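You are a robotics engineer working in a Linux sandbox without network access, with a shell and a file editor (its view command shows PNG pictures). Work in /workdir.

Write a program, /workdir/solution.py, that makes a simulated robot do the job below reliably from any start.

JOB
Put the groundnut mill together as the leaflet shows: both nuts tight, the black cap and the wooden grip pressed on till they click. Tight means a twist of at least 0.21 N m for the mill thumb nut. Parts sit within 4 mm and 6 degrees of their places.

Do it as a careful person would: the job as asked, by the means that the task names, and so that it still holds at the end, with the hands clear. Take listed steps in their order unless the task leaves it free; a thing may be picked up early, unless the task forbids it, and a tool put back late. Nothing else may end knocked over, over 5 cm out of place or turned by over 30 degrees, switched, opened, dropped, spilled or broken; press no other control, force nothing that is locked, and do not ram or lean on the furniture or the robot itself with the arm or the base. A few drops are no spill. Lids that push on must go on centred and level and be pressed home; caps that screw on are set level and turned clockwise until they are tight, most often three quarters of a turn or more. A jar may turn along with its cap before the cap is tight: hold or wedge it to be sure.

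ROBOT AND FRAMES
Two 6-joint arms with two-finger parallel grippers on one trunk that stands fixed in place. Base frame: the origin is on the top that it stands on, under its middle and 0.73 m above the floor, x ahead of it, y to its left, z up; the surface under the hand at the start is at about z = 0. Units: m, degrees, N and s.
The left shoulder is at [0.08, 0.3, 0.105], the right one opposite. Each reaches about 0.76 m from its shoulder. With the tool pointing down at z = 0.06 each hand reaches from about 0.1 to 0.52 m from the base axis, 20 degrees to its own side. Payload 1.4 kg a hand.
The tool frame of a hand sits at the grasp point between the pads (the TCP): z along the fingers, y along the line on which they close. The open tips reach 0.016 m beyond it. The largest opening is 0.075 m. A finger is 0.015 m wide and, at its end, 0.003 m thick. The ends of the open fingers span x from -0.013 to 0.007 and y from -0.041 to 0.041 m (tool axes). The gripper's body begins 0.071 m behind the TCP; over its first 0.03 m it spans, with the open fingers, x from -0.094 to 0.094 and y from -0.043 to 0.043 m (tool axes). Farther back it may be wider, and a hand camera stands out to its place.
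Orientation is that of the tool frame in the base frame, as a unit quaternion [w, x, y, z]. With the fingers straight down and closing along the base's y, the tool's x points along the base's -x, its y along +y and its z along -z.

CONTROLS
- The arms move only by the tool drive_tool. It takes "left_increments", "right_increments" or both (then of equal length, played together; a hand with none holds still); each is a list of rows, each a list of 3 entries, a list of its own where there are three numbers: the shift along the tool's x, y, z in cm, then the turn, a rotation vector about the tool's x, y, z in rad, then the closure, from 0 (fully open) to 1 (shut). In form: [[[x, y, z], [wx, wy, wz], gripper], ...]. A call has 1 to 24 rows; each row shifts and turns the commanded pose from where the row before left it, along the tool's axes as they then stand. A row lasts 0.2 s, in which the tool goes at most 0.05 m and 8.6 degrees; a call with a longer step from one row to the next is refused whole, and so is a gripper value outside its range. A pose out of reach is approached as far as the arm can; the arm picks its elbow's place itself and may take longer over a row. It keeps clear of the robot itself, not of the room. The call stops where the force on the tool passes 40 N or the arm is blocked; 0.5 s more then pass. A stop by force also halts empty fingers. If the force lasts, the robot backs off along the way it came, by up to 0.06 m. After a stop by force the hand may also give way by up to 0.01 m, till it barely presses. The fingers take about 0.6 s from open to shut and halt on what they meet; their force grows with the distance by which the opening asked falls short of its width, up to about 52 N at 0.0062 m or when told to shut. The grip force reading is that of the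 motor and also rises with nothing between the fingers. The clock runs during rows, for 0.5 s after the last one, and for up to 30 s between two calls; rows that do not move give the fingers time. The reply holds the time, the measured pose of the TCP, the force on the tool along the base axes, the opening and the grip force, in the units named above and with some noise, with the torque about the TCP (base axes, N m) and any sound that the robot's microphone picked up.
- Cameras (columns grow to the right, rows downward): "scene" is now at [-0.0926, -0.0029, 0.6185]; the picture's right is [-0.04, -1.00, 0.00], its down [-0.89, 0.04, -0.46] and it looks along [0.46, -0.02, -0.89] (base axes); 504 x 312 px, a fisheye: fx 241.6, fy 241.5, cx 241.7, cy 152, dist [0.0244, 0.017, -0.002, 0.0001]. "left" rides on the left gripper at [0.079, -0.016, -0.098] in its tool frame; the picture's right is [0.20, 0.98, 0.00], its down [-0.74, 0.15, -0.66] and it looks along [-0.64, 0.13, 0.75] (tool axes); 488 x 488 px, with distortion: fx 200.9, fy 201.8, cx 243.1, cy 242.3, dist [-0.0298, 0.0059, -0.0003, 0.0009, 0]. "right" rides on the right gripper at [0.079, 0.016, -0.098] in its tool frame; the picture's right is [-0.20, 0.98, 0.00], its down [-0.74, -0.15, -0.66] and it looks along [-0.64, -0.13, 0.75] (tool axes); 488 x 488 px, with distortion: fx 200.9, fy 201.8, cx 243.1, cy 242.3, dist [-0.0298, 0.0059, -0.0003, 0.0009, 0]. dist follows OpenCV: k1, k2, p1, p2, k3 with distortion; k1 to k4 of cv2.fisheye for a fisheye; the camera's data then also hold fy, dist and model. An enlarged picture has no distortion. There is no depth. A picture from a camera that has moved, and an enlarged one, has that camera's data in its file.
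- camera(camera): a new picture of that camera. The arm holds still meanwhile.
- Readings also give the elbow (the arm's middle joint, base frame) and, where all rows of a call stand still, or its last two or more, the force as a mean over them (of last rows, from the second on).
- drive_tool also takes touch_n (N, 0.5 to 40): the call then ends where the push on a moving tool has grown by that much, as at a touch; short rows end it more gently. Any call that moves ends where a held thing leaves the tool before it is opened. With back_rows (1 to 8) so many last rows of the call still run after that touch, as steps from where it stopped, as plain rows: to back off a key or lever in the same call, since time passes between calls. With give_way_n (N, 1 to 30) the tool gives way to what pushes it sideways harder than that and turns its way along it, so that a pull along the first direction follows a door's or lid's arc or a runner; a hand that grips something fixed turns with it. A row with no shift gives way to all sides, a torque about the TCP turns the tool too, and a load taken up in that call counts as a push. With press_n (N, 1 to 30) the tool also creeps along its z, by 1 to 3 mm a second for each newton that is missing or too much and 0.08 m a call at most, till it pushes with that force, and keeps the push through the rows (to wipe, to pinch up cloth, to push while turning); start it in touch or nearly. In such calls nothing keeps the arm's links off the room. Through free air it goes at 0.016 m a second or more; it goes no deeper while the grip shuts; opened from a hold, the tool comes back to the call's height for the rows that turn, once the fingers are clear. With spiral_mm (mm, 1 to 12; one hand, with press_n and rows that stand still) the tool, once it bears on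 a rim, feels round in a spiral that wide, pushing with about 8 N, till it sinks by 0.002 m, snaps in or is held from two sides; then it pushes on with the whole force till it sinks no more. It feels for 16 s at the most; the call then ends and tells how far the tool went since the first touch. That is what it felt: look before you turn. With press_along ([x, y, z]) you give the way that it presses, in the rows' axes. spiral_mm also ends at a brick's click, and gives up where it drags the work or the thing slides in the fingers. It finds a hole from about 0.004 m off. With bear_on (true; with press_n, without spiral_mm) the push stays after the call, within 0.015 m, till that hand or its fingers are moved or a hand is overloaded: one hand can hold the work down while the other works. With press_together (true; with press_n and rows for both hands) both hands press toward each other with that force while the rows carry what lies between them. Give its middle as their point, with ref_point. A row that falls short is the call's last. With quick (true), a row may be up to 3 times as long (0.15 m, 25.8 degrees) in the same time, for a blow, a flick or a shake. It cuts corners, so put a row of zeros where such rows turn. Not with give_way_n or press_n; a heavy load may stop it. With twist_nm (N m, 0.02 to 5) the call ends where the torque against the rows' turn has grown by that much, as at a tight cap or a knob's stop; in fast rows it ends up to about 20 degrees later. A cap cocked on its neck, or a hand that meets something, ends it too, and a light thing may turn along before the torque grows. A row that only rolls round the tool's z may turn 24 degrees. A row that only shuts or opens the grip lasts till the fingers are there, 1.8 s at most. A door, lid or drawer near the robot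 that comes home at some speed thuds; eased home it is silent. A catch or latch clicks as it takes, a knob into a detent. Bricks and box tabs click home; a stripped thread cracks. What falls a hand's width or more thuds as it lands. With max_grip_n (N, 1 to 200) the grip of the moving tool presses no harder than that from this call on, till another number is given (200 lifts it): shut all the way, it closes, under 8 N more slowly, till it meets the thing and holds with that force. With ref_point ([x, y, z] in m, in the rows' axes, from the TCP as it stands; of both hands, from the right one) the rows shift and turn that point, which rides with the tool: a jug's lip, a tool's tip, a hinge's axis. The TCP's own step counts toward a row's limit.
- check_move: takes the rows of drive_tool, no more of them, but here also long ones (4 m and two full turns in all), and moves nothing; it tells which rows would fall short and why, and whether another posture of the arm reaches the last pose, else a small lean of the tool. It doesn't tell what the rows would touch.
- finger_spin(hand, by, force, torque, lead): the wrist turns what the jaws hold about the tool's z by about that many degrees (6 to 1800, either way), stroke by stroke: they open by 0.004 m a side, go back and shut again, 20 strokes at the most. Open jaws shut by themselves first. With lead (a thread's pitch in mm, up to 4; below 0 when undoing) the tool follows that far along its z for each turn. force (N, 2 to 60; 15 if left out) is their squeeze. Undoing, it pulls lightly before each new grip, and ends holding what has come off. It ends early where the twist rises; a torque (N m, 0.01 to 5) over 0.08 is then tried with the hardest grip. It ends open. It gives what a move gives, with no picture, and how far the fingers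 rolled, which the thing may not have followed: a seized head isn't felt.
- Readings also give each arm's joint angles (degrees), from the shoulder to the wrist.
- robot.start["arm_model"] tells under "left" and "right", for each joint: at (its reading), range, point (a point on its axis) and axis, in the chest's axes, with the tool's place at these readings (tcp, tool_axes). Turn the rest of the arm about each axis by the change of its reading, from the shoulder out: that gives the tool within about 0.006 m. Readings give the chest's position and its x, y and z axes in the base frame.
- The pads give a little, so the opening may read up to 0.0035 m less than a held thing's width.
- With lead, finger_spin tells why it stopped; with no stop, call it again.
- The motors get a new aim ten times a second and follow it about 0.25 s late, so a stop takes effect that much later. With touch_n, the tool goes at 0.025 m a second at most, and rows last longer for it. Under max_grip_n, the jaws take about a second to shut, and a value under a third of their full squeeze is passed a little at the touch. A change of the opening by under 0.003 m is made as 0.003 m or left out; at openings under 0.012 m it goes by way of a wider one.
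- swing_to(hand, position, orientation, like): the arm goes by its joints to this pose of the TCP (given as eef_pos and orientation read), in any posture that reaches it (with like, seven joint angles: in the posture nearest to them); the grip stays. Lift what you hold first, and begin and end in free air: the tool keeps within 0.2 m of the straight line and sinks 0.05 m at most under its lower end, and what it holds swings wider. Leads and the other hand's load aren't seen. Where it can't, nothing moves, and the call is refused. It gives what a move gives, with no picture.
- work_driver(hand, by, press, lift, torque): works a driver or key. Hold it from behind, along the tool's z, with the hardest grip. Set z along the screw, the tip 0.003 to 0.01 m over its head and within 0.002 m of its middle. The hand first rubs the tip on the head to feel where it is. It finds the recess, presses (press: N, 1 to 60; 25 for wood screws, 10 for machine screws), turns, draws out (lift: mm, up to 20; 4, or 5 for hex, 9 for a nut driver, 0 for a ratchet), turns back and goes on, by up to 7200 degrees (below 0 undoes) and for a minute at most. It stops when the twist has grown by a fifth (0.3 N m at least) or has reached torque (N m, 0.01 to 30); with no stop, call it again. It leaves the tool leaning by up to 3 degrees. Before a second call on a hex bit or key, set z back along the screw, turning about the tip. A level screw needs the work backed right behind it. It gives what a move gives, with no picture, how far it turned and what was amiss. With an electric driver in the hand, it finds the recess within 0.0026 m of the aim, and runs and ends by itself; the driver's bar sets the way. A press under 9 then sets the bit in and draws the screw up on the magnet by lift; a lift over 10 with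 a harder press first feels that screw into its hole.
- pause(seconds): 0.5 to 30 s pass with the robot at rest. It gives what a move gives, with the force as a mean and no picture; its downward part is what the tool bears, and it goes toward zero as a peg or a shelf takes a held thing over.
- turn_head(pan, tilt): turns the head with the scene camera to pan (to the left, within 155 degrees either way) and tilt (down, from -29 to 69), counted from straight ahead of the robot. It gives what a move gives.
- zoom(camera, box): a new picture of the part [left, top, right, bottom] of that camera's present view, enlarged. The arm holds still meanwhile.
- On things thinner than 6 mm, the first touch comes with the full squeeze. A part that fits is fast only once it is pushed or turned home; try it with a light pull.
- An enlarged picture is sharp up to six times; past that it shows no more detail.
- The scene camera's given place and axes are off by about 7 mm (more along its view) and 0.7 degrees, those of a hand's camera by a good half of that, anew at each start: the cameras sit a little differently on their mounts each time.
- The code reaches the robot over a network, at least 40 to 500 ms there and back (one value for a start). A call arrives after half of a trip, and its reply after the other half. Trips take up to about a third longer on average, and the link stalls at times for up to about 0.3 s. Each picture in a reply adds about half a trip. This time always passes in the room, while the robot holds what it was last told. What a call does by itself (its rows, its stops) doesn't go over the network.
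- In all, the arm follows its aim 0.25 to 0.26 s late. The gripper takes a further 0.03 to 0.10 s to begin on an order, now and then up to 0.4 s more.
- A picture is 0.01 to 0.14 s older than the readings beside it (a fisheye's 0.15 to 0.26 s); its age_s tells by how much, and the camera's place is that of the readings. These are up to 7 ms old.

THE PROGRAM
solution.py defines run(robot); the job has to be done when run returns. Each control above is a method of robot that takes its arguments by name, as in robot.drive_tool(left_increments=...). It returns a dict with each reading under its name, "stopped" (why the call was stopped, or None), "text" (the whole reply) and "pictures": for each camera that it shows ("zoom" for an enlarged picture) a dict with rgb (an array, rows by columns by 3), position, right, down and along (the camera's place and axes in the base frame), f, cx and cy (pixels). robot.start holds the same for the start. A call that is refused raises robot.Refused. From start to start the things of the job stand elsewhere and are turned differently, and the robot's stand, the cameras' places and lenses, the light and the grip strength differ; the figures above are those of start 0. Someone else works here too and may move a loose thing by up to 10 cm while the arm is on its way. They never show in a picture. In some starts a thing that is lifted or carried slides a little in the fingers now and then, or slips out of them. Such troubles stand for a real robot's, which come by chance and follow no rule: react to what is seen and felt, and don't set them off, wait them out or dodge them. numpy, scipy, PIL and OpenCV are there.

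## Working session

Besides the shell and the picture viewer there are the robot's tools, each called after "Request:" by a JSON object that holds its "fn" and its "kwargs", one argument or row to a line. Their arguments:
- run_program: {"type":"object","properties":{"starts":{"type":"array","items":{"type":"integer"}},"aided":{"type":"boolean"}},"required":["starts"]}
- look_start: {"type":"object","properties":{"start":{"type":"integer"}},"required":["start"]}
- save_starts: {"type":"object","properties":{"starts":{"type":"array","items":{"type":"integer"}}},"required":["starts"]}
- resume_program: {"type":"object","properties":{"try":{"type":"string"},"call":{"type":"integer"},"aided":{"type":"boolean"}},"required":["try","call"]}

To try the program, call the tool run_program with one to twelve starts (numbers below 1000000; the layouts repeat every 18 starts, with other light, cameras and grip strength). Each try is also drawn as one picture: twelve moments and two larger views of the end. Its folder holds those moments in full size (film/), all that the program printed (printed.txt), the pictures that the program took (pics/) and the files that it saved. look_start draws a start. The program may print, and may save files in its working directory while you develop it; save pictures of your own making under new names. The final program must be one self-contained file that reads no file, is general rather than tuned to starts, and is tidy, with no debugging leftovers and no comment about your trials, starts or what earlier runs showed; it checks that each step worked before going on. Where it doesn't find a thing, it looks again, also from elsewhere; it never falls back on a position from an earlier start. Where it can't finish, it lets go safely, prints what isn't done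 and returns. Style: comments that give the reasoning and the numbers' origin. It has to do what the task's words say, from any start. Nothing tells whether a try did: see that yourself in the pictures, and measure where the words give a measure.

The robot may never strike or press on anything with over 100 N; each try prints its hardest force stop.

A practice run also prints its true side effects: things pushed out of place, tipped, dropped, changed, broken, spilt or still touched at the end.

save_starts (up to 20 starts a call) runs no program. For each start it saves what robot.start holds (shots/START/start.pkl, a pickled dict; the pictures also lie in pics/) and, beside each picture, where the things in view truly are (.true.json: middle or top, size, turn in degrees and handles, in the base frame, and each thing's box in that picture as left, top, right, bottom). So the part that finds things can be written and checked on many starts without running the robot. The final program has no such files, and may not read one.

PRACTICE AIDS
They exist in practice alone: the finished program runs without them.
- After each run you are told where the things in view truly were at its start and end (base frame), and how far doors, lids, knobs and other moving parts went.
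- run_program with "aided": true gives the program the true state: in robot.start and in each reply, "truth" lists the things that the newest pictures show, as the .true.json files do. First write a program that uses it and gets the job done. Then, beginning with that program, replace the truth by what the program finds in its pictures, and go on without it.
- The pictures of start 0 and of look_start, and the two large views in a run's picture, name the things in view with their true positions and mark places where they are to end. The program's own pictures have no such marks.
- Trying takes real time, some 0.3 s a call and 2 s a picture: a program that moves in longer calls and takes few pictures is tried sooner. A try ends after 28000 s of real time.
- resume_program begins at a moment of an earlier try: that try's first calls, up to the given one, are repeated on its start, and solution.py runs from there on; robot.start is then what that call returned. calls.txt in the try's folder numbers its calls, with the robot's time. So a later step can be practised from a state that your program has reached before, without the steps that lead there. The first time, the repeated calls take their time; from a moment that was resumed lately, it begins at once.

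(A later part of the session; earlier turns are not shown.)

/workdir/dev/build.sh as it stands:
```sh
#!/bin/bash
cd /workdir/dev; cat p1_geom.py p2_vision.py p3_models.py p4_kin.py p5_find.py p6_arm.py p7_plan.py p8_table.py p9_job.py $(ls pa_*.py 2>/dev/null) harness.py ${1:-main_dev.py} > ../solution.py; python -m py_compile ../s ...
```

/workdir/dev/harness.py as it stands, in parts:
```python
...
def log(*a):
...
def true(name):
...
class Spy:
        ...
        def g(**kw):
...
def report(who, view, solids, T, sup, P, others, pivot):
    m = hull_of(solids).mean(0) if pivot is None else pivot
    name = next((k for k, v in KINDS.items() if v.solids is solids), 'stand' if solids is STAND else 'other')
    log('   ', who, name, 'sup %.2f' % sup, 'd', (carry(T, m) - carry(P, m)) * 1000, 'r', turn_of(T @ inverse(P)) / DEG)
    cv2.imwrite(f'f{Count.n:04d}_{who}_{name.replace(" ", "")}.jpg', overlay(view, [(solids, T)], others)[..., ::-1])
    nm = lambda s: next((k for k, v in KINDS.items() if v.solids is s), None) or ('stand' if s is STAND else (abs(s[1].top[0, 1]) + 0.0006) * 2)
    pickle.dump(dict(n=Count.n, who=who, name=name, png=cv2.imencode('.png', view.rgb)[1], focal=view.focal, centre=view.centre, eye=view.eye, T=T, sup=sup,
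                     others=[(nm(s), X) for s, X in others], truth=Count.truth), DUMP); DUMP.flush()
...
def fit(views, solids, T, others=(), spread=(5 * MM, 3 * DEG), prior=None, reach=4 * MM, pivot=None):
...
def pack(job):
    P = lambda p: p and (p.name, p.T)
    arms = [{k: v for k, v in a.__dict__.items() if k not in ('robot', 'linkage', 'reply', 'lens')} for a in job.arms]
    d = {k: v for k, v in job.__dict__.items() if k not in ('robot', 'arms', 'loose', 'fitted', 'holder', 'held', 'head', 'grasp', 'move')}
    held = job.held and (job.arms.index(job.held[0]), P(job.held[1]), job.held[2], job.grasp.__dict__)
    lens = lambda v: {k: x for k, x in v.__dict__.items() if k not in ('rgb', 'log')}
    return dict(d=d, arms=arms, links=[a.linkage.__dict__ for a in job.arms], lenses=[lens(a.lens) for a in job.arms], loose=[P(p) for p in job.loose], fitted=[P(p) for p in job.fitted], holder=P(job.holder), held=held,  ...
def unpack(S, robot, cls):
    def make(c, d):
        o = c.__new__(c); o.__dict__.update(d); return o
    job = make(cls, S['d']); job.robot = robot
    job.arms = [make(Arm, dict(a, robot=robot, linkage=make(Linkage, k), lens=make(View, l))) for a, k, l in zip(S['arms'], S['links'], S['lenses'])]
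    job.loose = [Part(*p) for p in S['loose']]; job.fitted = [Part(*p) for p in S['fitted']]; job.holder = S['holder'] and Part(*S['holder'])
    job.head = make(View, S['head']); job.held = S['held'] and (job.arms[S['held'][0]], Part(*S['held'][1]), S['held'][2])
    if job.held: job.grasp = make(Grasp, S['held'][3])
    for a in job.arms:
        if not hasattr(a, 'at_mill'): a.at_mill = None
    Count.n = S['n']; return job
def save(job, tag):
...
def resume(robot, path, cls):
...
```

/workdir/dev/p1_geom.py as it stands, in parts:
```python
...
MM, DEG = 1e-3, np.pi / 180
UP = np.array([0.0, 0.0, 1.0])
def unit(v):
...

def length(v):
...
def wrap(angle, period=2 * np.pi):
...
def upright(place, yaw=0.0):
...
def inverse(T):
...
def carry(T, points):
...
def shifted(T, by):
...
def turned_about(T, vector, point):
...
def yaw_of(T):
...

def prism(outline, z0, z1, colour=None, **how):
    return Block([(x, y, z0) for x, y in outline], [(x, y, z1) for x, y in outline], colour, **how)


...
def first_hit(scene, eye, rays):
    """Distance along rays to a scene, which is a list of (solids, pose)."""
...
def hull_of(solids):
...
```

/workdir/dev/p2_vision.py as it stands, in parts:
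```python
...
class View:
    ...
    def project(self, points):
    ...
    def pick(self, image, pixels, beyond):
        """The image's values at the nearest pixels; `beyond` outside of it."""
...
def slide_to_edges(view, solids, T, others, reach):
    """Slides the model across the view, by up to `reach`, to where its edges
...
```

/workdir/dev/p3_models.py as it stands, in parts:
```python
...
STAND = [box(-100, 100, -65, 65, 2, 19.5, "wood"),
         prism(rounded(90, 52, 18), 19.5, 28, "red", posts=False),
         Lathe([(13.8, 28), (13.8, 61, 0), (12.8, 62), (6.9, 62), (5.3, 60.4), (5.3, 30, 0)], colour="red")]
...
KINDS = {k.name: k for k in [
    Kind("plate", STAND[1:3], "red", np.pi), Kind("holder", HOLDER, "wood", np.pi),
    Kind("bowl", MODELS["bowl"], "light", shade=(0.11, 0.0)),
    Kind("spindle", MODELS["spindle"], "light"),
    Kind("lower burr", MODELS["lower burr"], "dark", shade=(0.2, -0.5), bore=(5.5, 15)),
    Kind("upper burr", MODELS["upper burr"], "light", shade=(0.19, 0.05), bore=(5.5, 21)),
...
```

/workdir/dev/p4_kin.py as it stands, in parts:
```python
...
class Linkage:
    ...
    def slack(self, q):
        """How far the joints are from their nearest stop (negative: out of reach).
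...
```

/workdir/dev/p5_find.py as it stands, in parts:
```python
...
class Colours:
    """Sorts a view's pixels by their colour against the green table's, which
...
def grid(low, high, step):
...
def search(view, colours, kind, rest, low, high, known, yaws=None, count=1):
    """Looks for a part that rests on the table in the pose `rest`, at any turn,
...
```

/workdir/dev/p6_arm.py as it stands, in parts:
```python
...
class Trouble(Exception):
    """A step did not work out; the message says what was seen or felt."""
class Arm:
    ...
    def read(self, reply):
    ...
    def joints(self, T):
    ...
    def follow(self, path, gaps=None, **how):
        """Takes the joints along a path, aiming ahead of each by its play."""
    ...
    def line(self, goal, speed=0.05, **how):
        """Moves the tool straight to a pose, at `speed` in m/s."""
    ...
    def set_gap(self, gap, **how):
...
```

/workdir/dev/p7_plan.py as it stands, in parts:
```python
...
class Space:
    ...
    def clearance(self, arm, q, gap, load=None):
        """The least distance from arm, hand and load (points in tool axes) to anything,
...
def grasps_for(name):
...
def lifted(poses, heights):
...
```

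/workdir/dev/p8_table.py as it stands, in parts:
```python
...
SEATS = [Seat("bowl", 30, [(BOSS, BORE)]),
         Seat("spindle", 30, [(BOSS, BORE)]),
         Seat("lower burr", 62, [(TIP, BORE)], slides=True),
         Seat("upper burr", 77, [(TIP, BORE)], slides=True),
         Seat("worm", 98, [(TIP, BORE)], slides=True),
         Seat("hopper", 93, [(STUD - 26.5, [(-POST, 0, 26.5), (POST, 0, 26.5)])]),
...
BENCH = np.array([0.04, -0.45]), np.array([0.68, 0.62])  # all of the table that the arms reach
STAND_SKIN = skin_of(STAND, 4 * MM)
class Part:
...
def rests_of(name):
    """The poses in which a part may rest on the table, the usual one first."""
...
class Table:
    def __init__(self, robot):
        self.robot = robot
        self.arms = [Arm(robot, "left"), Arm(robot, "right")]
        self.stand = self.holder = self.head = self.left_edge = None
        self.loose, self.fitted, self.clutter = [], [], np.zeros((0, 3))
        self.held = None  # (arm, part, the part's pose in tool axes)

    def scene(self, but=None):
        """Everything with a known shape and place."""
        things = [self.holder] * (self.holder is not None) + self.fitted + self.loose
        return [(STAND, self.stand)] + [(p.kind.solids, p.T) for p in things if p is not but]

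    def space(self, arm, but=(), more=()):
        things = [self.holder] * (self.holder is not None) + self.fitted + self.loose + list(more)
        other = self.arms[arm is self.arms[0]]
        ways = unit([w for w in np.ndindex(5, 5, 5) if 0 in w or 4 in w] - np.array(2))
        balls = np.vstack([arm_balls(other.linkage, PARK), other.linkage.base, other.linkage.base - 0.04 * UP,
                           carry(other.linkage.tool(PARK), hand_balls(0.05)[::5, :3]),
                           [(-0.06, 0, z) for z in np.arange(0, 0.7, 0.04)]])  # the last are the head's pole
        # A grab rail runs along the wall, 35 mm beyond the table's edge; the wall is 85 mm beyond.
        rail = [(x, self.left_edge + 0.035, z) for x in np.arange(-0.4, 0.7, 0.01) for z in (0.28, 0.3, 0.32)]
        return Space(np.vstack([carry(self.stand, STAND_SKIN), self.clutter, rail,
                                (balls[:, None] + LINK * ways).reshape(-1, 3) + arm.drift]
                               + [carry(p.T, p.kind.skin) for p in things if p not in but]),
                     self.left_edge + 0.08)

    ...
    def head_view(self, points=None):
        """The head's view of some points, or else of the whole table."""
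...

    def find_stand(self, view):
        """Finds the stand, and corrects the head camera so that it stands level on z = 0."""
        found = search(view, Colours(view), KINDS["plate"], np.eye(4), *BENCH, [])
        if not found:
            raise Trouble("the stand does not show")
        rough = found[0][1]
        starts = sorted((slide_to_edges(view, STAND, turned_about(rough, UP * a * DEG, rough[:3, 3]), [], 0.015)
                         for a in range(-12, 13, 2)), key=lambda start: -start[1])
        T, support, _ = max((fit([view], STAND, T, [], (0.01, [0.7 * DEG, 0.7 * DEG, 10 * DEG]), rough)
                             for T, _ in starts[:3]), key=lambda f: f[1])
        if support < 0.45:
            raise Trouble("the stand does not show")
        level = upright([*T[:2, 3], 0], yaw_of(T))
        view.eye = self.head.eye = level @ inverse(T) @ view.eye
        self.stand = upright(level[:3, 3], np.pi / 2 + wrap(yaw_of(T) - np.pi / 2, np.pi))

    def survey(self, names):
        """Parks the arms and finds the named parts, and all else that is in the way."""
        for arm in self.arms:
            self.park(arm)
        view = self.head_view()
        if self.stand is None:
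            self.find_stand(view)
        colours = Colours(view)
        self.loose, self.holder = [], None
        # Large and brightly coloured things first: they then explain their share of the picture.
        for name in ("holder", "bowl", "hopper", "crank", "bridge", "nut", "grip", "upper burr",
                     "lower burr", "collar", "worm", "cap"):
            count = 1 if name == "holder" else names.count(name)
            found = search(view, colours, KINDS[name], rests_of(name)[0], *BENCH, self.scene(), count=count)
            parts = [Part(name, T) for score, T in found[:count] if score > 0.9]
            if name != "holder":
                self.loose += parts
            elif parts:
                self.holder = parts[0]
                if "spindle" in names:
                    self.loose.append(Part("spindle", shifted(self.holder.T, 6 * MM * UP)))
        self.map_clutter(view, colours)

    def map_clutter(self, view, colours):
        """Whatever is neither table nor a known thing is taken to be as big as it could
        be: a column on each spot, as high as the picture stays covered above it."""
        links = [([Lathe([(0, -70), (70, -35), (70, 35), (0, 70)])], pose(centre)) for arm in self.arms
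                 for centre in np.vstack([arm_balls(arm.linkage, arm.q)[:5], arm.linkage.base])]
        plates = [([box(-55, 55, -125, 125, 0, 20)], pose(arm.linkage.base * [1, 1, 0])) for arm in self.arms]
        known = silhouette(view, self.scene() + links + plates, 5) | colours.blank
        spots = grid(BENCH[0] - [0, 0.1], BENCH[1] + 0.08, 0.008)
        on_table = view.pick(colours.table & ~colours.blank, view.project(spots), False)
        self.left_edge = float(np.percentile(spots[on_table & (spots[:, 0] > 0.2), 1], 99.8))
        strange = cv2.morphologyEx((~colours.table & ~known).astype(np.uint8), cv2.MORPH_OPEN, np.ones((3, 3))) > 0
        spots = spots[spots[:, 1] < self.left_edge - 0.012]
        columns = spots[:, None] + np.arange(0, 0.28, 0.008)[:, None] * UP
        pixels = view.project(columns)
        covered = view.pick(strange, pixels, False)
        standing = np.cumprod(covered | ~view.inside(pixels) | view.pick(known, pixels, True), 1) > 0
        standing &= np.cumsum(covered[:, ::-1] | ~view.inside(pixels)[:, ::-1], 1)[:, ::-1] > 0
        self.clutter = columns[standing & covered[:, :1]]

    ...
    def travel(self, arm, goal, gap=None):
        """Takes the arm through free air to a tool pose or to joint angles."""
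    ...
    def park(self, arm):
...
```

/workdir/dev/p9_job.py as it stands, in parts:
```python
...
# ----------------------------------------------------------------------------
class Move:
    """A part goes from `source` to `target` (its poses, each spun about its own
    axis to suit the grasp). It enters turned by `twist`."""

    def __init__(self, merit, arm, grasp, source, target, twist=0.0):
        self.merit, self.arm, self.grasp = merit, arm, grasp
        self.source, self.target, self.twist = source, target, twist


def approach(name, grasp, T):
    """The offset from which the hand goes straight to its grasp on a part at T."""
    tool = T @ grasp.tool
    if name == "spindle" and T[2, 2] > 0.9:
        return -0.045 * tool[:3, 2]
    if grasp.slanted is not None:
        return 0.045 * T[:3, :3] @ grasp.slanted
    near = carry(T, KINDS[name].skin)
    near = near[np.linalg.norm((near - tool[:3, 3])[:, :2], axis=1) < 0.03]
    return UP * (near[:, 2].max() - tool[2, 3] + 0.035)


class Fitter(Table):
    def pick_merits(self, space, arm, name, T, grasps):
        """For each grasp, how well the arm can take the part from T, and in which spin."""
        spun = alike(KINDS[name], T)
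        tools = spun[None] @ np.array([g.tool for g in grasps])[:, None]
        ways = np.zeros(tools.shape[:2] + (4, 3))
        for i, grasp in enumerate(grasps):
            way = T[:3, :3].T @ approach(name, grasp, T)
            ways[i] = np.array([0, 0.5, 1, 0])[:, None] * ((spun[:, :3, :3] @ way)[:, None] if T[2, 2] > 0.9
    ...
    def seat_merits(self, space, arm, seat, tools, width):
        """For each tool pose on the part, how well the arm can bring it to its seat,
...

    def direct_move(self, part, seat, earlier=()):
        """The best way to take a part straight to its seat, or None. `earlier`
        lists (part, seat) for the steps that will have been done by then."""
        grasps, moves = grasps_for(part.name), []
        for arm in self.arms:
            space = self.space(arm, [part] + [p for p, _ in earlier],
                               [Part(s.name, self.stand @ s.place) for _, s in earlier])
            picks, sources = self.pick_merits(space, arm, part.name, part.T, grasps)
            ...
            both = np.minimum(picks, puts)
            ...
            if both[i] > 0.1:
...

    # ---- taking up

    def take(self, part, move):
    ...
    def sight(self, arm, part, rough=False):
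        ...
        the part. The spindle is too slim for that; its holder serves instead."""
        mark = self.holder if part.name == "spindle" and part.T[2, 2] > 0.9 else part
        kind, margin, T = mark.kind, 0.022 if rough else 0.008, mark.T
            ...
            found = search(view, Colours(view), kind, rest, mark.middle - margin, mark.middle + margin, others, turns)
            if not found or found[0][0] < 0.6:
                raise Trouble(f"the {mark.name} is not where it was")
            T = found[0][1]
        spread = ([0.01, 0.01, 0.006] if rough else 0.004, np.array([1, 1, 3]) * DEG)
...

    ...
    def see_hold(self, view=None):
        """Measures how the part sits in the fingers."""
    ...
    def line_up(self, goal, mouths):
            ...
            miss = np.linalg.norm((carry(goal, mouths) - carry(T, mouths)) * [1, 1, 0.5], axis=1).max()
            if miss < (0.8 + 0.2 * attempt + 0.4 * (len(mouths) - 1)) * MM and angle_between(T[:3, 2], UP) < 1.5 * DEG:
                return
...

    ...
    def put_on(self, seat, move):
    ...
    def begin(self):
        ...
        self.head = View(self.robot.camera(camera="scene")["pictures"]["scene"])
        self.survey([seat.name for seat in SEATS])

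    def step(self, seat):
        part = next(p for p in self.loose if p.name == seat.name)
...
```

```bash
cd /workdir/dev; python - <<'E'
s=open('p8_table.py').read()
s=s.replace('''        self.stand = self.holder = self.head = self.left_edge = None
''','''        self.stand = self.head = self.left_edge = None
''')
s=s.replace('''        things = [self.holder] * (self.holder is not None) + self.fitted + self.loose
        return [(STAND, self.stand)] + [(p.kind.solids, p.T) for p in things if p is not but]
''','''        return [(STAND, self.stand)] + [(p.kind.solids, p.T) for p in self.fitted + self.loose if p is not but]

    def named(self, name):
        return [p for p in self.loose if p.name == name]
''')
s=s.replace('''        things = [self.holder] * (self.holder is not None) + self.fitted + self.loose + list(more)
''','''        things = self.fitted + self.loose + list(more)
''')
a=s.index('    def find_stand'); b=s.index('    def map_clutter')
s=s[:a]+'''    def find_stand(self, view):
        """Finds the stand, and corrects the head camera so that it stands level on z = 0."""
        if self.stand is None:
            found = search(view, Colours(view), KINDS["plate"], np.eye(4), *BENCH, [])
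            if not found:
                raise Trouble("the stand does not show")
            rough, reach = found[0][1], 0.015
        else:
            rough, reach = self.stand, 0.04
        solids = STAND + [Placed(p.kind.solids, inverse(rough) @ p.T) for p in self.fitted]
        starts = sorted((slide_to_edges(view, solids, turned_about(rough, UP * a * DEG, rough[:3, 3]), [], reach)
                         for a in range(-12, 13, 2)), key=lambda start: -start[1])
        T, support, _ = max((fit([view], solids, T, [], (reach, [0.7 * DEG, 0.7 * DEG, 10 * DEG]), rough)
                             for T, _ in starts[:3]), key=lambda f: f[1])
        if support < 0.35:
            raise Trouble("the stand does not show")
        level = upright([*T[:2, 3], 0], np.pi / 2 + wrap(yaw_of(T) - np.pi / 2, np.pi))
        if self.stand is None:
            view.eye = self.head.eye = upright(level[:3, 3], yaw_of(T)) @ inverse(T) @ view.eye
        elif np.abs(carry(level, hull_of(STAND)) - carry(self.stand, hull_of(STAND))).max() < 4 * MM:
            return
        for part in self.fitted:
            part.T = level @ inverse(self.stand) @ part.T
        self.stand = level
        for arm in self.arms:
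            arm.at_mill = None

    def survey(self):
        """Parks the arms and finds the parts still to be fitted, and all else that is in the way."""
        for arm in self.arms:
            self.park(arm)
        view = self.head_view()
        self.find_stand(view)
        colours = Colours(view)
        self.loose = [p for p in self.loose if not self.has_gone(view, colours, p)]
        self.identify(view, colours, *BENCH)
        self.map_clutter(view, colours)

    def has_gone(self, view, colours, part):
        """Whether bare table shows where the part was. The slim spindle goes with its holder."""
        if part.name == "spindle" and part.T[2, 2] > 0.9:
            return all(self.has_gone(view, colours, holder) for holder in self.named("holder"))
        pixels = view.project(carry(part.T, part.kind.core))
        return view.pick(colours.table & ~colours.blank, pixels, False).mean() > 0.3

    def missing(self, name):
        wanted = 1 if name == "holder" else sum(seat.name == name for seat in SEATS[len(self.fitted):])
        return wanted - len(self.named(name))

    def identify(self, view, colours, low, high):
        """Looks for the missing parts between two corners on the table. Large and brightly
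        coloured things come first: they then explain their share of the picture."""
        for name in ("holder", "bowl", "hopper", "crank", "bridge", "nut", "grip", "upper burr",
                     "lower burr", "collar", "worm", "cap"):
            count = self.missing(name)
            if count > 0:
                found = search(view, colours, KINDS[name], rests_of(name)[0], low, high, self.scene(), count=count)
                self.loose += [Part(name, T) for score, T in found[:count] if score > 0.9]
        if self.missing("spindle"):
            self.loose += [Part("spindle", shifted(holder.T, 6 * MM * UP)) for holder in self.named("holder")]

'''+s[b:]
open('p8_table.py','w').write(s)

s=open('p1_geom.py').read()
s=s.replace('''def prism(''','''class Placed:
    """Solids at a pose within a larger model."""

    def __init__(self, solids, T):
        self.solids, self.T = solids, T

    def hull(self):
        return carry(self.T, hull_of(self.solids))

    def edges(self, eye, step):
        return [(carry(self.T, points), along @ self.T[:3, :3].T) for solid in self.solids
                for points, along in solid.edges(carry(inverse(self.T), eye), step)]

    def hit(self, origin, rays):
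        return first_hit([(self.solids, self.T)], origin, rays)


def prism(''',1)
open('p1_geom.py','w').write(s)

s=open('harness.py').read()
s=s.replace("holder=P(job.holder), ","")
s=s.replace("; job.holder = S['holder'] and Part(*S['holder'])","; job.loose += [Part(*S['holder'])] if S.get('holder') else []")
s=s.replace("nm = lambda s: next((k for k, v in KINDS.items() if v.solids is s), None) or ('stand' if s is STAND else (abs(s[1].top[0, 1]) + 0.0006) * 2)",
 "nm = lambda s: next((k for k, v in KINDS.items() if v.solids is s), None) or ('stand' if s[0] is STAND[0] else (abs(s[1].top[0, 1]) + 0.0006) * 2)")
s=s.replace("'stand' if solids is STAND else 'other'","'stand' if solids[0] is STAND[0] else 'other'")
open('harness.py','w').write(s)
E
./lg 019 50 110 "XXX" | cut -c1-190 | head -70
```

```text
[50] === TAKE spindle right merit 0.98 at [ 419.16 -187.39 99.46] head 18 tilt 28 -> head 50 tilt 28 pt [ 0. 0. 125.] twist 0
[51] drive l 22 [296.9 299.1 535.3] F [0 2 0] M [-0.06 0.08 0.01] o 74.8 
[51] travel left q [ -1. 130. 75. 40. 0. 1.] t 3.6
[52] drive r 24 [270.7 -75.9 169.2] F [ 0 -2 1] M [ 0.08 -0.05 0.07] o 75.0 
[53] drive r 1 [270.5 -76.6 168.9] F [-2 -2 0] M [0.08 0. 0.02] o 75.0 
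[53] travel right q [47. 89. 79. 82. -1. 1.] t 3.7
[54] get_bearings stand sup 0.59 d [0.11 0.04 0.06] r [0.01 0.06 0.01]
[55] drive r 13 [ 391.7 -181.2 177.2] F [-2 1 3] M [-0.1 0.05 -0.04] o 27.5 
[55] travel right q [18. 92. 84. 66. 2. 4.] t 1.9
[56] sight holder sup 0.79 d [-0.63 -0.07 1.23] r [ 0.05 -0.39 -0.07]
[56] see_lean spindle sup 0.62 d [0.01 0.02 0.03] r [-0.25 0.04 0.14]
[57] drive r 3 [ 403.2 -191.2 167.8] F [-3 0 -1] M [-0.06 0.05 -0.12] o 27.5 
[58] sight holder sup 0.82 d [ 0.09 -1.24 0.55] r [-0.17 -0.14 -0.02]
[58] see_lean spindle sup 0.65 d [0.09 0.04 0.33] r [-0.33 1.57 0.27]
[59] drive r 5 {'touch_n': 25} [ 420.8 -184.8 139.1] F [-5 -1 -1] M [-0.05 0.08 0.04] o 27.5 
[60] sight holder sup 0.80 d [-0.23 0.49 -0.35] r [-0.01 0. -0.15]
[60] see_lean spindle sup 0.65 d [0.02 0.08 0.22] r [0.07 0.58 0.24]
[61] drive r 2 [ 422.2 -184.3 139.5] F [-6 -1 -3] M [-0.02 0.08 0.06] o 27.5 
[62] drive r 2 [ 422.7 -185.2 139.1] F [-4 0 -1] M [-0.05 0.04 0.03] o 27.5 
[63] drive r 1 [ 422.9 -185. 139.1] F [-1 -1 3] M [-0.07 0.13 0.07] o 8.8 
[64] drive r 7 [ 419.7 -186.5 194.4] F [-6 -1 -6] M [ 0. -0.09 0.05] o 8.8 
[65] see_hold spindle sup 0.75 d [ 0.64 -1.5 -1.07] r [-1.21 -1.46 -0.87]
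[66] drive r 17 [351.6 35.3 207.1] F [7 6 4] M [-0.02 0.09 0.09] o 8.8 
[66] travel right q [48. 67. 46. 80. 1. 3.] t 4.4
[67] get_bearings stand sup 0.60 d [ 1.6 -1.52 6.38] r [ 0.23 -0.51 -0.1 ]
[67] get_bearings stand sup 0.61 d [-0.04 -0. -0.02] r [ 0.01 -0.04 0. ]
[67] see_hold spindle sup 0.62 d [ 0.36 -0.08 -0.18] r [-0.34 0.84 -0.46]
[67] OBS spindle origin-stand [-0.56 1.62 70.56] lean [1.02 0.88] yaw 49.7 mid [357.86 24.61 164.04] TRUE [355, 21, 165] yaw -62 tilt 0
[68] drive r 2 [349.1 30.2 201. ] F [6 6 4] M [-0.07 0.03 -0.11] o 8.8 
[69] drive r 2 [350.2 33.2 203. ] F [1 3 1] M [-0.04 0.07 -0.05] o 8.8 
[70] drive r 2 [351. 32.2 202.7] F [-1 0 -2] M [-0.03 -0.02 -0.08] o 8.8 
[71] drive r 2 [349.8 31.3 201.4] F [6 8 3] M [-0.07 0. -0.07] o 8.8 
[72] get_bearings stand sup 0.62 d [ 0.86 -0.6 0.04] r [ 0.04 0.03 -0.17]
[72] see_hold spindle sup 0.61 d [ 0.19 0.02 -0.12] r [-0.26 0.39 -0.31]
[72] OBS spindle origin-stand [-1.05 -0.68 64.48] lean [0.04 0.37] yaw 51.1 mid [355.77 21.48 157.98] TRUE [353, 18, 158] yaw -61 tilt 1
[73] drive r 2 [350.1 31.1 201.4] F [ 0 1 -2] M [ 0. -0.04 -0.07] o 8.8 
[74] drive r 2 [351.2 31.9 203.3] F [-5 -4 -5] M [-0.01 -0.03 -0.09] o 8.8 
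[75] drive r 2 [351.1 32.1 203.2] F [-2 -1 -2] M [-0.03 0.01 -0.08] o 8.8 
[76] drive r 2 [349.9 31.9 201.5] F [3 3 2] M [-0.04 0.06 -0.03] o 8.8 
[77] get_bearings stand sup 0.62 d [-0.29 0.02 -0.41] r [-0.05 0.08 0.06]
[77] see_hold spindle sup 0.58 d [0.21 0.12 0.05] r [-0.37 0.67 -0.46]
[77] OBS spindle origin-stand [-1.62 -1.11 65.1 ] lean [0.38 0.71] yaw 51.1 mid [355.75 21.61 158.59] TRUE [353, 19, 159] yaw -62 tilt 2
[78] drive r 2 [349.9 31.5 200.3] F [6 7 4] M [-0.04 0.05 0.04] o 8.8 
[79] drive r 2 [351.9 31.2 202.2] F [4 5 2] M [-0.06 0.04 0.06] o 8.8 
[80] get_bearings stand sup 0.63 d [ 0.77 -0.7 0.33] r [-0.02 -0.07 -0.22]
[80] see_hold spindle sup 0.62 d [ 0.13 0.03 -0.19] r [-0.27 -0.05 -0.45]
[80] OBS spindle origin-stand [-0.14 1.52 65.56] lean [ 0.17 -0.3 ] yaw 50.2 mid [356.89 22.58 159.06] TRUE [354, 20, 160] yaw -62 tilt 2
[81] drive r 2 [352. 31. 200.6] F [5 6 3] M [-0.04 0.04 0. ] o 8.8 
[82] drive r 2 [353.8 29.7 201.1] F [-1 0 -4] M [-0.02 0. -0.01] o 8.8 
[83] drive r 2 [353.7 30. 202. ] F [-1 -1 -4] M [-0.02 0.03 0.03] o 8.8 
[84] drive r 2 [353.1 30.7 202. ] F [ 3 3 -1] M [-0.02 -0.01 0. ] o 8.8 
[85] get_bearings stand sup 0.62 d [-0.86 0.71 0.33] r [0. 0.01 0.14]
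[85] see_hold spindle sup 0.61 d [ 0.12 0.01 -0.09] r [-0.21 -0.07 -0.45]
[85] OBS spindle origin-stand [ 1.93 0.09 65.07] lean [ 0.05 -0.37] yaw 49.9 mid [358.77 21.05 158.57] TRUE [356, 18, 159] yaw -63 tilt 2
[86] drive r 2 [352.7 30.6 202.8] F [5 6 4] M [0. 0.01 0.07] o 8.8 
[87] drive r 2 [350.8 29.8 201.8] F [4 3 1] M [-0.03 0.05 0.07] o 8.8 
[88] drive r 2 [351.8 30.5 203.5] F [-2 -3 -5] M [0. 0.01 0.04] o 8.8 
[89] drive r 2 [351.5 30.7 203.3] F [2 2 0] M [-0.06 0.03 0.04] o 8.8 
[90] get_bearings stand sup 0.62 d [-0.77 0.58 -0.53] r [-0.02 0.07 0.11]
[90] see_hold spindle sup 0.63 d [ 0.07 0.07 -0.03] r [-0.26 0.01 -0.48]
[90] OBS spindle origin-stand [ 1.34 -0.5 66.79] lean [-0.11 -0.47] yaw 49.9 mid [357.92 20.29 160.28] TRUE [356, 17, 161] yaw -63 tilt 3
[91] drive r 2 [350.8 31. 202.3] F [2 1 2] M [-0.05 0.04 0. ] o 8.8 
[92] drive r 4 [354.2 33.9 192. ] F [-4 -5 -4] M [-0.02 -0.05 -0.01] o 8.8 
[93] get_bearings stand sup 0.63 d [ 0.48 -0.37 -1.15] r [-0.01 0.06 0.02]
[93] see_hold spindle sup 0.63 d [ 0.1 0.03 -0.39] r [-0.26 0.59 -0.4 ]
[93] OBS spindle origin-stand [ 0.26 -0.08 56.78] lean [1.31 0.84] yaw 49.9 mid [359.16 22.86 150.25] TRUE [357, 20, 150] yaw -63 tilt 0
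[93] SUNK 5.2
[94] drive r 6 {'touch_n': 12} [349.6 31. 166.1] F [5 5 5] M [-0.1 0.17 -0.07] o 9.0 
[95] get_bearings stand sup 0.61 d [-0.69 0.34 1.33] r [-0.05 -0.12 -0.03]
[95] see_hold spindle sup 0.52 d [0.33 0.07 0.09] r [-0.56 -0.42 -0.17]
```

```bash
cd /workdir/dev; python - <<'E'
s=open('p9_job.py').read()
a=s.index('class Move:'); b=s.index('def approach')
s=s[:a]+'''class Move:
    """A part goes from `source` to `target` (its poses, each spun about its own axis to
    suit the grasp): onto its seat, which it enters turned by `twist`, or onto the table."""

    def __init__(self, merit, arm, grasp, source, target, twist=0.0, seat=None):
        self.merit, self.arm, self.grasp = merit, arm, grasp
        self.source, self.target, self.twist, self.seat = source, target, twist, seat


'''+s[b:]
a=s.index('    def direct_move'); b=s.index('    # ---- taking up')
s=s[:a]+'''    def space_at(self, arm, part, step):
        """The free space as it will be when the given step begins."""
        earlier = SEATS[len(self.fitted):step]
        return self.space(arm, [part] + [p for seat in earlier for p in self.named(seat.name)],
                          [Part(seat.name, self.stand @ seat.place) for seat in earlier])

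    def seat_ways(self, part, step):
        """For each arm: the space at that step, the grasps with which it can seat the part, and how."""
        grasps, ways = np.array(grasps_for(part.name)), []
        for arm in self.arms:
            space = self.space_at(arm, part, step)
            merits, targets, twists = self.seat_merits(space, arm, SEATS[step], np.array([g.tool for g in grasps]),
                                                       max(g.width for g in grasps))
            able = merits > ENOUGH
            if able.any():
                ways.append((arm, space, grasps[able], merits[able], targets[able], twists[able]))
        return ways

    def direct_move(self, part, T, step, ways):
        """The best way to take a part from T straight to its seat, or None."""
        moves = []
        for arm, space, grasps, puts, targets, twists in ways:
            picks, sources = self.pick_merits(space, arm, part.name, T, grasps)
            i, merit = best_pair(picks, puts, grasps)
            if merit is not None:
                moves.append(Move(merit, arm, grasps[i], sources[i], targets[i], twists[i], SEATS[step]))
        return max(moves, key=lambda move: move.merit, default=None)

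    def free_spots(self, part, rest):
        """Poses on clear table in the head's sight, those in easy reach of both arms first."""
        spots = grid((0.14, -0.28), (0.5, min(self.left_edge - 0.08, 0.4)), 0.03)
        things = np.vstack([carry(self.stand, STAND_SKIN), self.clutter]
                           + [carry(p.T, p.kind.skin) for p in self.loose if p is not part])
        room = cKDTree(things * [1, 1, 0]).query(spots)[0] - np.linalg.norm(
            (carry(rest, part.kind.corners) - carry(rest, part.kind.middle))[:, :2], axis=1).max() * (
            0.6 if part.name in ("crank", "bridge") else 1)
        eye = self.head.eye[:3, 3]
        seen = np.isinf(first_hit(self.scene(but=part), eye, unit(spots - eye)))
        worth = np.minimum(room, 0.05) - 0.1 * np.linalg.norm(spots - [0.3, 0, 0], axis=1)
        chosen = []
        for spot in spots[np.argsort(-worth)][((room > 0.012) & seen)[np.argsort(-worth)]]:
            if all(length(spot - other) > 0.05 for other in chosen):
                chosen.append(spot)
        period = part.kind.period if rest[2, 2] ** 2 > 0.9 else 2 * np.pi
        rest, tree = shifted(rest, -carry(rest, part.kind.middle) * [1, 1, 0]), cKDTree(things * [1, 1, 0])
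        poses = [upright(spot, yaw) @ rest for spot in chosen for yaw in np.arange(0, period + 1e-6, 30 * DEG)]
        return [T for T in poses if tree.query(carry(T, part.kind.skin) * [1, 1, 0])[0].min() > 0.012]

    def staging_move(self, part, step, ways):
        """The best way to set a part down where it can go on to its seat from, or None."""
        grasps, starts, best = np.array(grasps_for(part.name)), [], None
        for arm in self.arms:
            space = self.space(arm, [part])
            picks, sources = self.pick_merits(space, arm, part.name, part.T, grasps)
            able = np.argsort(-picks + [g.cost for g in grasps])[:min(np.sum(picks > ENOUGH), 40)]
            if len(able):
                starts.append((arm, space, grasps[able], picks[able], sources[able]))
        for tried, T in enumerate(self.free_spots(part, rests_of(part.name)[0])):
            if not starts or best and best.merit > 0.9 - 0.01 * tried:
                break
            onward = self.direct_move(part, T, step, ways)
            for arm, space, some, picks, sources in starts * bool(onward):
                puts, targets = self.pick_merits(space, arm, part.name, T, some)
                i, merit = best_pair(picks, puts, some)
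                if merit is not None:
                    merit = min(merit, onward.merit) + 0.2 * (merit + onward.merit)
                    if best is None or merit > best.merit:
                        best = Move(merit, arm, some[i], sources[i], targets[i])
        return best

    def choose_move(self, part, step):
        ways = self.seat_ways(part, step)
        direct = self.direct_move(part, part.T, step, ways)
        if direct and direct.merit > 0.3:
            return direct
        staging = self.staging_move(part, step, ways)
        if staging and (direct is None or staging.merit > 0.6):
            return staging
        if direct is None:
            raise Trouble(f"no arm can bring the {part.name} from where it lies")
        return direct

'''+s[b:]
s=s.replace('''class Fitter(Table):''','''ENOUGH = 0.08  # the least merit with which a move is tried


def best_pair(picks, puts, grasps):
    """The grasp that serves best at both ends of a move, and its merit (None if none serves)."""
    both = np.minimum(picks, puts)
    merits = np.where(both > ENOUGH, both - [g.cost for g in grasps], -np.inf)
    i = int(np.argmax(merits + 0.2 * (picks + puts)))
    return i, merits[i] if both[i] > ENOUGH else None


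class Fitter(Table):''')
s=s.replace('''        mark = self.holder if part.name == "spindle" and part.T[2, 2] > 0.9 else part''','''        mark = self.named("holder")[0] if part.name == "spindle" and part.T[2, 2] > 0.9 else part''')
s=s.replace('''            if not found or found[0][0] < 0.6:
                raise Trouble(f"the {mark.name} is not where it was")''','''            if not found or found[0][0] < 0.6:
                self.loose = [p for p in self.loose if p not in (mark, part)]
                raise Trouble(f"the {mark.name} is not where it was")''')
s=s.replace("(0.8 + 0.2 * attempt + 0.4 * (len(mouths) - 1)) * MM","(1.3 + 0.2 * attempt + 0.2 * (len(mouths) - 1)) * MM")
a=s.index('    def step(self, seat):')
s=s[:a]+'''    def put_down(self, target):
        """Sets the held part on the table."""
        arm, part, hold = self.held
        self.travel(arm, shifted(target, 0.035 * UP) @ inverse(hold))
        self.see_hold()
        arm.line(shifted(target, -3 * MM * UP) @ inverse(self.held[2]), 0.025, touch_n=12)
        arm.set_gap(self.grasp.gap)
        part.T, self.held = target, None
        self.loose.append(part)
        arm.line(shifted(arm.tool, approach(part.name, self.grasp, target)))

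    def back_off(self):
        """Lifts each hand straight up until it is in free air."""
        for arm in self.arms:
            load = carry(self.held[2], self.held[1].kind.skin) if self.held and self.held[0] is arm else None
            if load is None and arm.gap < arm.opening + MM:
                arm.set_gap(arm.opening + 12 * MM)
            path = arm.joints(lifted(arm.tool, np.arange(0, 0.2, 0.01)))
            path = path[:max(np.argmin(np.r_[arm.linkage.slack(path), -1] > 0), 1)]
            free = self.space(arm).clearance(arm, path, arm.opening, load) > 0.012
            if not free[0]:
                arm.follow(path[:np.argmax(free) + 1] if free.any() else path)

    def step(self):
        step = len(self.fitted)
        name = SEATS[step].name
        for attempt in range(6):
            try:
                if not self.named(name):
                    self.survey()
                if not self.named(name):
                    raise Trouble(f"the {name} does not show")
                part = self.named(name)[0]
                move = self.choose_move(part, step)
                self.take(part, move)
                if move.seat:
                    return self.put_on(move.seat, move)
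                self.put_down(move.target)
            except Trouble as trouble:
                print(f"{name}: {trouble}")
                log('TROUBLE', trouble)
                if self.held:
                    raise
                self.back_off()
        raise Trouble(f"the {name} is not fitted")
'''
s=s.replace("self.survey([seat.name for seat in SEATS])","self.survey()")
open('p9_job.py','w').write(s)
E
cat > main_dev.py <<'E'
def run(robot):
    robot = Spy(robot)
    try:
        job = resume(robot, '/workdir/runs/019_start0/state_2.pkl', Fitter)
        while len(job.fitted) < 7:
            job.step(); save(job, len(job.fitted))
            log('TRUE', [(p.name, true(p.name)) for p in job.fitted])
    except Exception:
        log(traceback.format_exc()); print(traceback.format_exc()[-400:])
E
./build.sh; tail -2 ../runs/019_start0/calls.txt
```

```text
101 136.7 s drive_tool
102 136.7 s zoom
```

Request:
{"fn": "resume_program", "kwargs": {
  "try": "019_start0",
  "call": 98,
  "aided": true
}}

```text
start 0: the program ran to its end; ended at 442 s after 237 calls; force stops 0; side effects: ml bridge is still touched; picture: runs/020_start0/film.png
truly, at the start (base frame, m): paste bowl middle [0.405, 0.283, 0.017], turned -98.0 degrees; mill spindle middle [0.418, -0.19, 0.1], turned -92.0 degrees; lower burr middle [0.153, -0.037, 0.008], turned 146.0 degrees; upper burr middle [0.243, -0.178, 0.011], turned -37.0 degrees; feed worm middle [0.384, -0.265, 0.017], turned 147.0 degrees; mill hopper middle [0.219, 0.271, 0.026], turned -176.0 degrees; bridge bar middle [0.127, 0.089, 0.007], turned 143.0 degrees; spacer collar middle [0.243, -0.285, 0.015], turned 36.0 degrees; mill crank middle [0.477, 0.083, 0.021], turned 99.0 degrees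; mill thumb nut middle [0.346, -0.145, 0.01], turned -18.0 degrees; mill thumb nut middle [0.45, -0.318, 0.01], turned 32.0 degrees; spindle cap middle [0.256, -0.098, 0.01], turned -14.0 degrees; crank grip middle [0.603, -0.266, 0.014], turned -25.0 degrees; little burner cap middle [0.425, -0.385, 0.008], turned -90.0 degrees; spindle holder middle [0.418, -0.19, 0.023], turned -92.0 degrees; burner crown middle [0.425, -0.48, 0.011], turned -90.0 degrees
truly, at the end (base frame, m): paste bowl middle [0.356, 0.021, 0.047], turned -138.0 degrees; mill spindle middle [0.359, 0.02, 0.124], turned -59.0 degrees; lower burr middle [0.357, 0.019, 0.07], turned 117.0 degrees; upper burr middle [0.358, 0.019, 0.088], turned -6.0 degrees; feed worm middle [0.359, 0.02, 0.115], turned 107.0 degrees; mill hopper middle [0.356, 0.02, 0.12], turned 90.0 degrees; bridge bar middle [0.366, 0.027, 0.223], turned 61.0 degrees; spacer collar middle [0.243, -0.285, 0.015], turned 36.0 degrees; mill crank middle [0.477, 0.083, 0.021], turned 99.0 degrees; mill thumb nut middle [0.346, -0.145, 0.01], turned -18.0 degrees; mill thumb nut middle [0.45, -0.318, 0.01], turned 32.0 degrees; spindle cap middle [0.256, -0.098, 0.01], turned -14.0 degrees; crank grip middle [0.603, -0.266, 0.014], turned -25.0 degrees; mill stand middle [0.356, 0.02, 0.089], turned -90.0 degrees; leaflet middle [0.634, 0.094, 0.133], turned -88.0 degrees; spindle holder middle [0.418, -0.19, 0.023], turned -92.0 degrees
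lower burr: the lower burr is not where it was
3 138; 4 168; 5 201; hopper: the fingers closed to 8 mm on the hopper
hopper: the fingers closed to 8 mm on the hopper
6 293; bridge: the right hand's camera does not make out the stand
 "solution.py", line 1756, in observe
    T = _observe(s); p = s.held[1]
  File "solution.py", line 1577, in observe
    self.see_hold(self.get_bearings(arm))
                  ~~~~~~~~~~~~~~~~~^^^^^
  File "solution.py", line 1327, in get_bearings
    raise Trouble(f"the {arm.side} hand's camera does not make out the stand")
<run_path>.Trouble: the right hand's camera does not make out the stand
```

```bash
cd /workdir/dev; ./lg 020 98 340 "  drive|get_bearings|see_hold|travel|see_lean|^\[[0-9]*\] TRUE" | cut -c1-160
```

```text
[98] === TAKE lower burr left merit 0.95 at [153.36 -37.58 7.5 ] head -70 tilt 34 -> head -40 tilt 34 pt [0. 0. 9.] twist 0
[102] TROUBLE the lower burr is not where it was
[112] === TAKE lower burr right merit 0.95 at [151.2 -97.32 7.5 ] head 70 tilt 34 -> head 50 tilt 34 pt [0. 0. 9.] twist 0
[114] sight lower burr sup 0.62 d [-0.15 -0.33 0.26] r [-0.1 -0.02 0. ]
[116] sight lower burr sup 0.58 d [0.38 0.56 0.43] r [ 0.12 -0.09 0.02]
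[118] sight lower burr sup 0.60 d [-0.44 -0.5 -0.79] r [-0.14 0.13 0.01]
[127] OBS lower burr origin-stand [ 25.29 -3.19 219.64] lean [ 3.12 -1.58] yaw 49.6 mid [382.46 18.16 227.13] TRUE [381, 16, 229] yaw 116 tilt 4
[131] OBS lower burr origin-stand [ -0.02 -0.15 220.32] lean [-0.58 0.25] yaw 50.0 mid [356.66 21.45 227.82] TRUE [356, 20, 229] yaw 117 tilt 1
[133] OBS lower burr origin-stand [ 0.18 -0.77 213.17] lean [-0.07 1.03] yaw 49.8 mid [356.93 20.93 220.67] TRUE [356, 19, 221] yaw 117 tilt 1
[133] SUNK 3.8
[135] OBS lower burr origin-stand [ -5.37 -2.21 129.84] lean [-0.11 0.36] yaw 50.2 mid [351.37 19.4 137.34] TRUE [351, 18, 137] yaw 118 tilt 0
[135] LOWERED -2.2
[138] #### saved 3
[138] === TAKE upper burr left merit 0.95 at [ 244.74 -177.28 10.49] head -70 tilt 34 -> head -40 tilt 34 pt [0. 0. 9.] twist 0
[142] sight upper burr sup 0.48 d [-1.29 2.97 1.84] r [-0.02 0.2 -0.01]
[146] sight upper burr sup 0.47 d [-0.27 -0.3 1.88] r [-0.24 0. 0.02]
[148] sight upper burr sup 0.53 d [ 0.88 -0.04 -1.57] r [0.24 0.28 0.04]
[157] OBS upper burr origin-stand [ -1.48 1.14 236.94] lean [ 0.02 -0.24] yaw -38.9 mid [355.28 22.66 247.44] TRUE [355, 20, 247] yaw -6 tilt 0
[161] OBS upper burr origin-stand [ 1.5 0.29 218.73] lean [ 0.41 -0.15] yaw -39.9 mid [358.33 21.82 229.23] TRUE [357, 19, 229] yaw -7 tilt 0
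[163] OBS upper burr origin-stand [ 0.63 1.33 210.6 ] lean [ 0.98 -0.84] yaw -40.0 mid [357.56 22.74 221.1 ] TRUE [357, 20, 221] yaw -7 tilt 1
[163] SUNK 6.4
[165] OBS upper burr origin-stand [ -0.3 1.79 130.93] lean [ 0.33 -0.39] yaw -38.6 mid [356.51 23.28 141.43] TRUE [357, 21, 141] yaw -6 tilt 0
[165] LOWERED -1.1
[168] #### saved 4
[168] === TAKE worm right merit 0.66 at [ 385.83 -262.47 16.99] head 70 tilt 34 -> head 50 tilt 34 pt [ 0. 0. 22.] twist 0
[172] sight worm sup 0.79 d [ 1.07 0.32 -1.43] r [-0.08 -1.21 -0.01]
[177] sight worm sup 0.54 d [ 2.95 -3.53 -5.12] r [ 0.35 -2.38 -0.1 ]
[179] sight worm sup 0.84 d [-1.86 -2.55 2.7 ] r [-1.89 -0.39 -0. ]
[188] OBS worm origin-stand [ 2.51 5.22 273.3 ] lean [-6.55 -1.75] yaw 48.1 mid [357.32 26.26 290.18] TRUE [357, 26, 290] yaw 112 tilt 7
[191] OBS worm origin-stand [ -7.1 -2.5 218.3] lean [0.29 0.05] yaw 50.7 mid [349.74 19.08 235.3 ] TRUE [349, 17, 236] yaw 115 tilt 0
[194] OBS worm origin-stand [ -1.22 -1.61 221.48] lean [ 0.03 -0.58] yaw 50.4 mid [355.55 19.77 238.48] TRUE [354, 18, 240] yaw 114 tilt 0
[196] OBS worm origin-stand [ -1.69 -1.8 209.44] lean [2.17 2.04] yaw 50.2 mid [355.71 20.36 226.42] TRUE [354, 18, 228] yaw 114 tilt 1
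[196] SUNK 7.6
[198] OBS worm origin-stand [ -4.03 -2.9 131.79] lean [-1.08 -1.12] yaw 50.3 mid [352.41 18.33 148.79] TRUE [351, 16, 150] yaw 115 tilt 3
[198] LOWERED -0.2
[201] #### saved 5
[201] === TAKE hopper left merit 0.86 at [216.82 270.99 26.14] head 4 tilt 46 -> head -90 tilt 46 pt [ 0. 47. 39.] twist 0
[205] sight hopper sup 0.57 d [0.06 0.05 0.02] r [ 0.16 -0.06 -0.06]
[208] sight hopper sup 0.49 d [-0.2 0.35 -0.04] r [-0.12 0.08 0.5 ]
[210] sight hopper sup 0.51 d [-0.67 -0.98 0.21] r [-0.16 0.18 0.38]
[215] TROUBLE the fingers closed to 8 mm on the hopper
[218] === TAKE hopper left merit 0.90 at [216.82 270.99 26.14] head 3 tilt 42 -> head -90 tilt 42 pt [ 0. 47. 39.] twist 0
[221] sight hopper sup 0.58 d [0.07 0.09 0.01] r [ 0.16 -0.07 -0.08]
[224] sight hopper sup 0.54 d [ 0.14 -0.14 0.15] r [-0.05 0.04 0.32]
[226] sight hopper sup 0.49 d [-0.74 -0.39 -0.07] r [-0.18 0.28 0.44]
[229] TROUBLE the fingers closed to 8 mm on the hopper
[232] === TAKE hopper left merit 0.90 at [216.82 270.99 26.14] head -1 tilt 39 -> head -90 tilt 39 pt [ 0. 47. 39.] twist 0
[235] sight hopper sup 0.61 d [ 0.13 0.17 -0.04] r [ 0.16 -0.13 -0.16]
[237] sight hopper sup 0.57 d [0.61 0.72 0.31] r [0.22 0.21 0.47]
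[239] sight hopper sup 0.50 d [-0.89 -0.79 -0.35] r [0.02 0.05 0.38]
[249] OBS hopper origin-stand [ -3.22 1.4 226.53] lean [ 2.15 -1.51] yaw 89.4 mid [354.52 22.26 252.75] TRUE [357, 22, 268] yaw 90 tilt 15
[251] OBS hopper origin-stand [ -0.96 6.45 163.76] lean [ 0.43 -0.65] yaw 91.1 mid [355.99 27.72 190.01] TRUE [360, 26, 203] yaw 92 tilt 17
[255] OBS hopper origin-stand [ 0.12 1.26 151.57] lean [ 1.21 -0.38] yaw 88.6 mid [357.44 22.64 177.82] TRUE [361, 21, 192] yaw 92 tilt 17
[259] OBS hopper origin-stand [ -0.82 1.52 153.68] lean [ 1.11 -1.1 ] yaw 88.3 mid [356.44 22.57 179.92] TRUE [360, 22, 195] yaw 94 tilt 18
[264] OBS hopper origin-stand [ 1.87 0.12 155.98] lean [-1.83 1.14] yaw 92.1 mid [357.79 22.21 182.21] TRUE [361, 23, 196] yaw 96 tilt 19
[269] OBS hopper origin-stand [ -1.48 1.25 154.58] lean [-0.23 -0.16] yaw 90.7 mid [355.17 22.73 180.83] TRUE [359, 22, 194] yaw 94 tilt 17
[271] OBS hopper origin-stand [ 0.19 1.76 148.54] lean [ 0.2 -2.22] yaw 92.3 mid [357.04 22.3 174.77] TRUE [361, 20, 188] yaw 94 tilt 18
[271] SUNK 3.0
[273] OBS hopper origin-stand [ -2.27 4.67 152.98] lean [ 0.68 -2.64] yaw 92.3 mid [354.8 25.02 179.2 ] TRUE [360, 23, 193] yaw 94 tilt 18
[278] OBS hopper origin-stand [ 0.23 2.86 153.06] lean [ 0.65 -1.37] yaw 91.3 mid [357.29 23.79 179.3 ] TRUE [360, 21, 194] yaw 92 tilt 17
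[283] OBS hopper origin-stand [ 0.7 1.96 152.41] lean [ 0.07 -1.01] yaw 91.5 mid [357.49 23.06 178.66] TRUE [359, 21, 194] yaw 91 tilt 18
[286] OBS hopper origin-stand [ -0.41 0.23 154.17] lean [-0.1 0.97] yaw 90.5 mid [356.3 22.23 180.42] TRUE [358, 21, 195] yaw 90 tilt 18
[288] OBS hopper origin-stand [ -1.19 -0.09 147.77] lean [-0.94 2.57] yaw 89.6 mid [355.13 22.65 173.99] TRUE [358, 21, 188] yaw 90 tilt 17
[288] SUNK 3.7
[290] OBS hopper origin-stand [ -3.2 -1.92 123.18] lean [0.08 3.28] yaw 88.4 mid [353.59 21.14 149.39] TRUE [358, 20, 163] yaw 90 tilt 17
[290] LOWERED 28.2
[293] #### saved 6
[293] === TAKE bridge right merit 0.46 at [127. 88.9 6.99] head 143 tilt 34 -> head 90 tilt 34 pt [32. 0. 8.] twist -30
[298] sight bridge sup 0.70 d [ 0.37 -0.75 0.95] r [ 1.08 -0.37 -0.03]
[301] sight bridge sup 0.74 d [ 3.89 -1.15 -2.21] r [ 0.9 -1.24 0.91]
[303] sight bridge sup 0.65 d [ 1.81 -0.01 0.19] r [ 0.75 -0.28 -0.4 ]
[312] OBS bridge origin-stand [ 6.17 -3.54 234.66] lean [ 4.11 -1.64] yaw 61.7 mid [363.43 17.82 241.64] TRUE [364, 17, 238] yaw 60 tilt 5
[315] OBS bridge origin-stand [ 1.5 0.64 220.38] lean [-0.74 0.18] yaw 61.1 mid [358.16 22.22 227.38] TRUE [360, 22, 224] yaw 60 tilt 1
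[318] OBS bridge origin-stand [ -0.42 -0.73 220.9 ] lean [ 0.42 -0.07] yaw 60.2 mid [356.38 20.82 227.9 ] TRUE [358, 22, 224] yaw 59 tilt 1
[320] OBS bridge origin-stand [ 0.8 0.92 220.71] lean [1.05 1.58] yaw 60.5 mid [357.69 22.68 227.71] TRUE [361, 25, 224] yaw 59 tilt 3
[320] SUNK -3.7
[322] OBS bridge origin-stand [ -1.06 -1.3 223.15] lean [1.76 2.69] yaw 60.5 mid [355.91 20.59 230.14] TRUE [358, 23, 225] yaw 59 tilt 4
[327] OBS bridge origin-stand [ 0.01 -0.1 222.29] lean [0.74 0.18] yaw 61.1 mid [356.86 21.49 229.29] TRUE [360, 26, 224] yaw 60 tilt 2
[329] OBS bridge origin-stand [ 1.22 1.5 216.96] lean [-1.31 2.23] yaw 60.5 mid [357.82 23.34 223.95] TRUE [362, 27, 224] yaw 60 tilt 12
[329] SUNK 0.0
[331] OBS bridge origin-stand [ -2.39 -3.62 220.01] lean [-1.55 3.54] yaw 59.2 mid [354.17 18.37 226.99] TRUE [359, 25, 224] yaw 60 tilt 13
[335] TROUBLE the right hand's camera does not make out the stand
[335] Traceback (most recent call last):
 File "solution.py", line 1793, in run
 job.step(); save(job, len(job.fitted))
 ~~~~~~~~^^
 File "solution.py", line 1682, in step
 return self.put_on(move.seat, move)
 ~~~~~~~~~~~^^^^^^^^^^^^^^^^^
 File "solution.py", line 1624, in put_on
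 self.pass_gate(part_at(height, twist), mouths)
 ~~~~~~~~~~~~~~^^^^^^^^^^^^^^^^^^^^^^^^^^^^^^^^
 File "solution.py", line 1595, in pass_gate
 self.line_up(shifted(goal, np.array([1.5 * x, 1.5 * y, 3]) * MM), mouths)
 ~~~~~~~~~~~~^^^^^^^^^^^^^^^^^^^^^^^^^^^^^^^^^^^^^^^^^^^^^^^^^^^^^^^^^^^^^
 File "solution.py", line 1585, in line_up
 T = self.observe()
 File "solution.py", line 1756, in observe
 T = _observe(s); p = s.held[1]
 File "solution.py", line 1577, in observe
 ~~~~~~~~~~~~~~~~~^^^^^
 raise Trouble(f"the {arm.side} hand's camera does not make out the stand")
<run_path>.Trouble: the right hand's camera does not make out the stand
```

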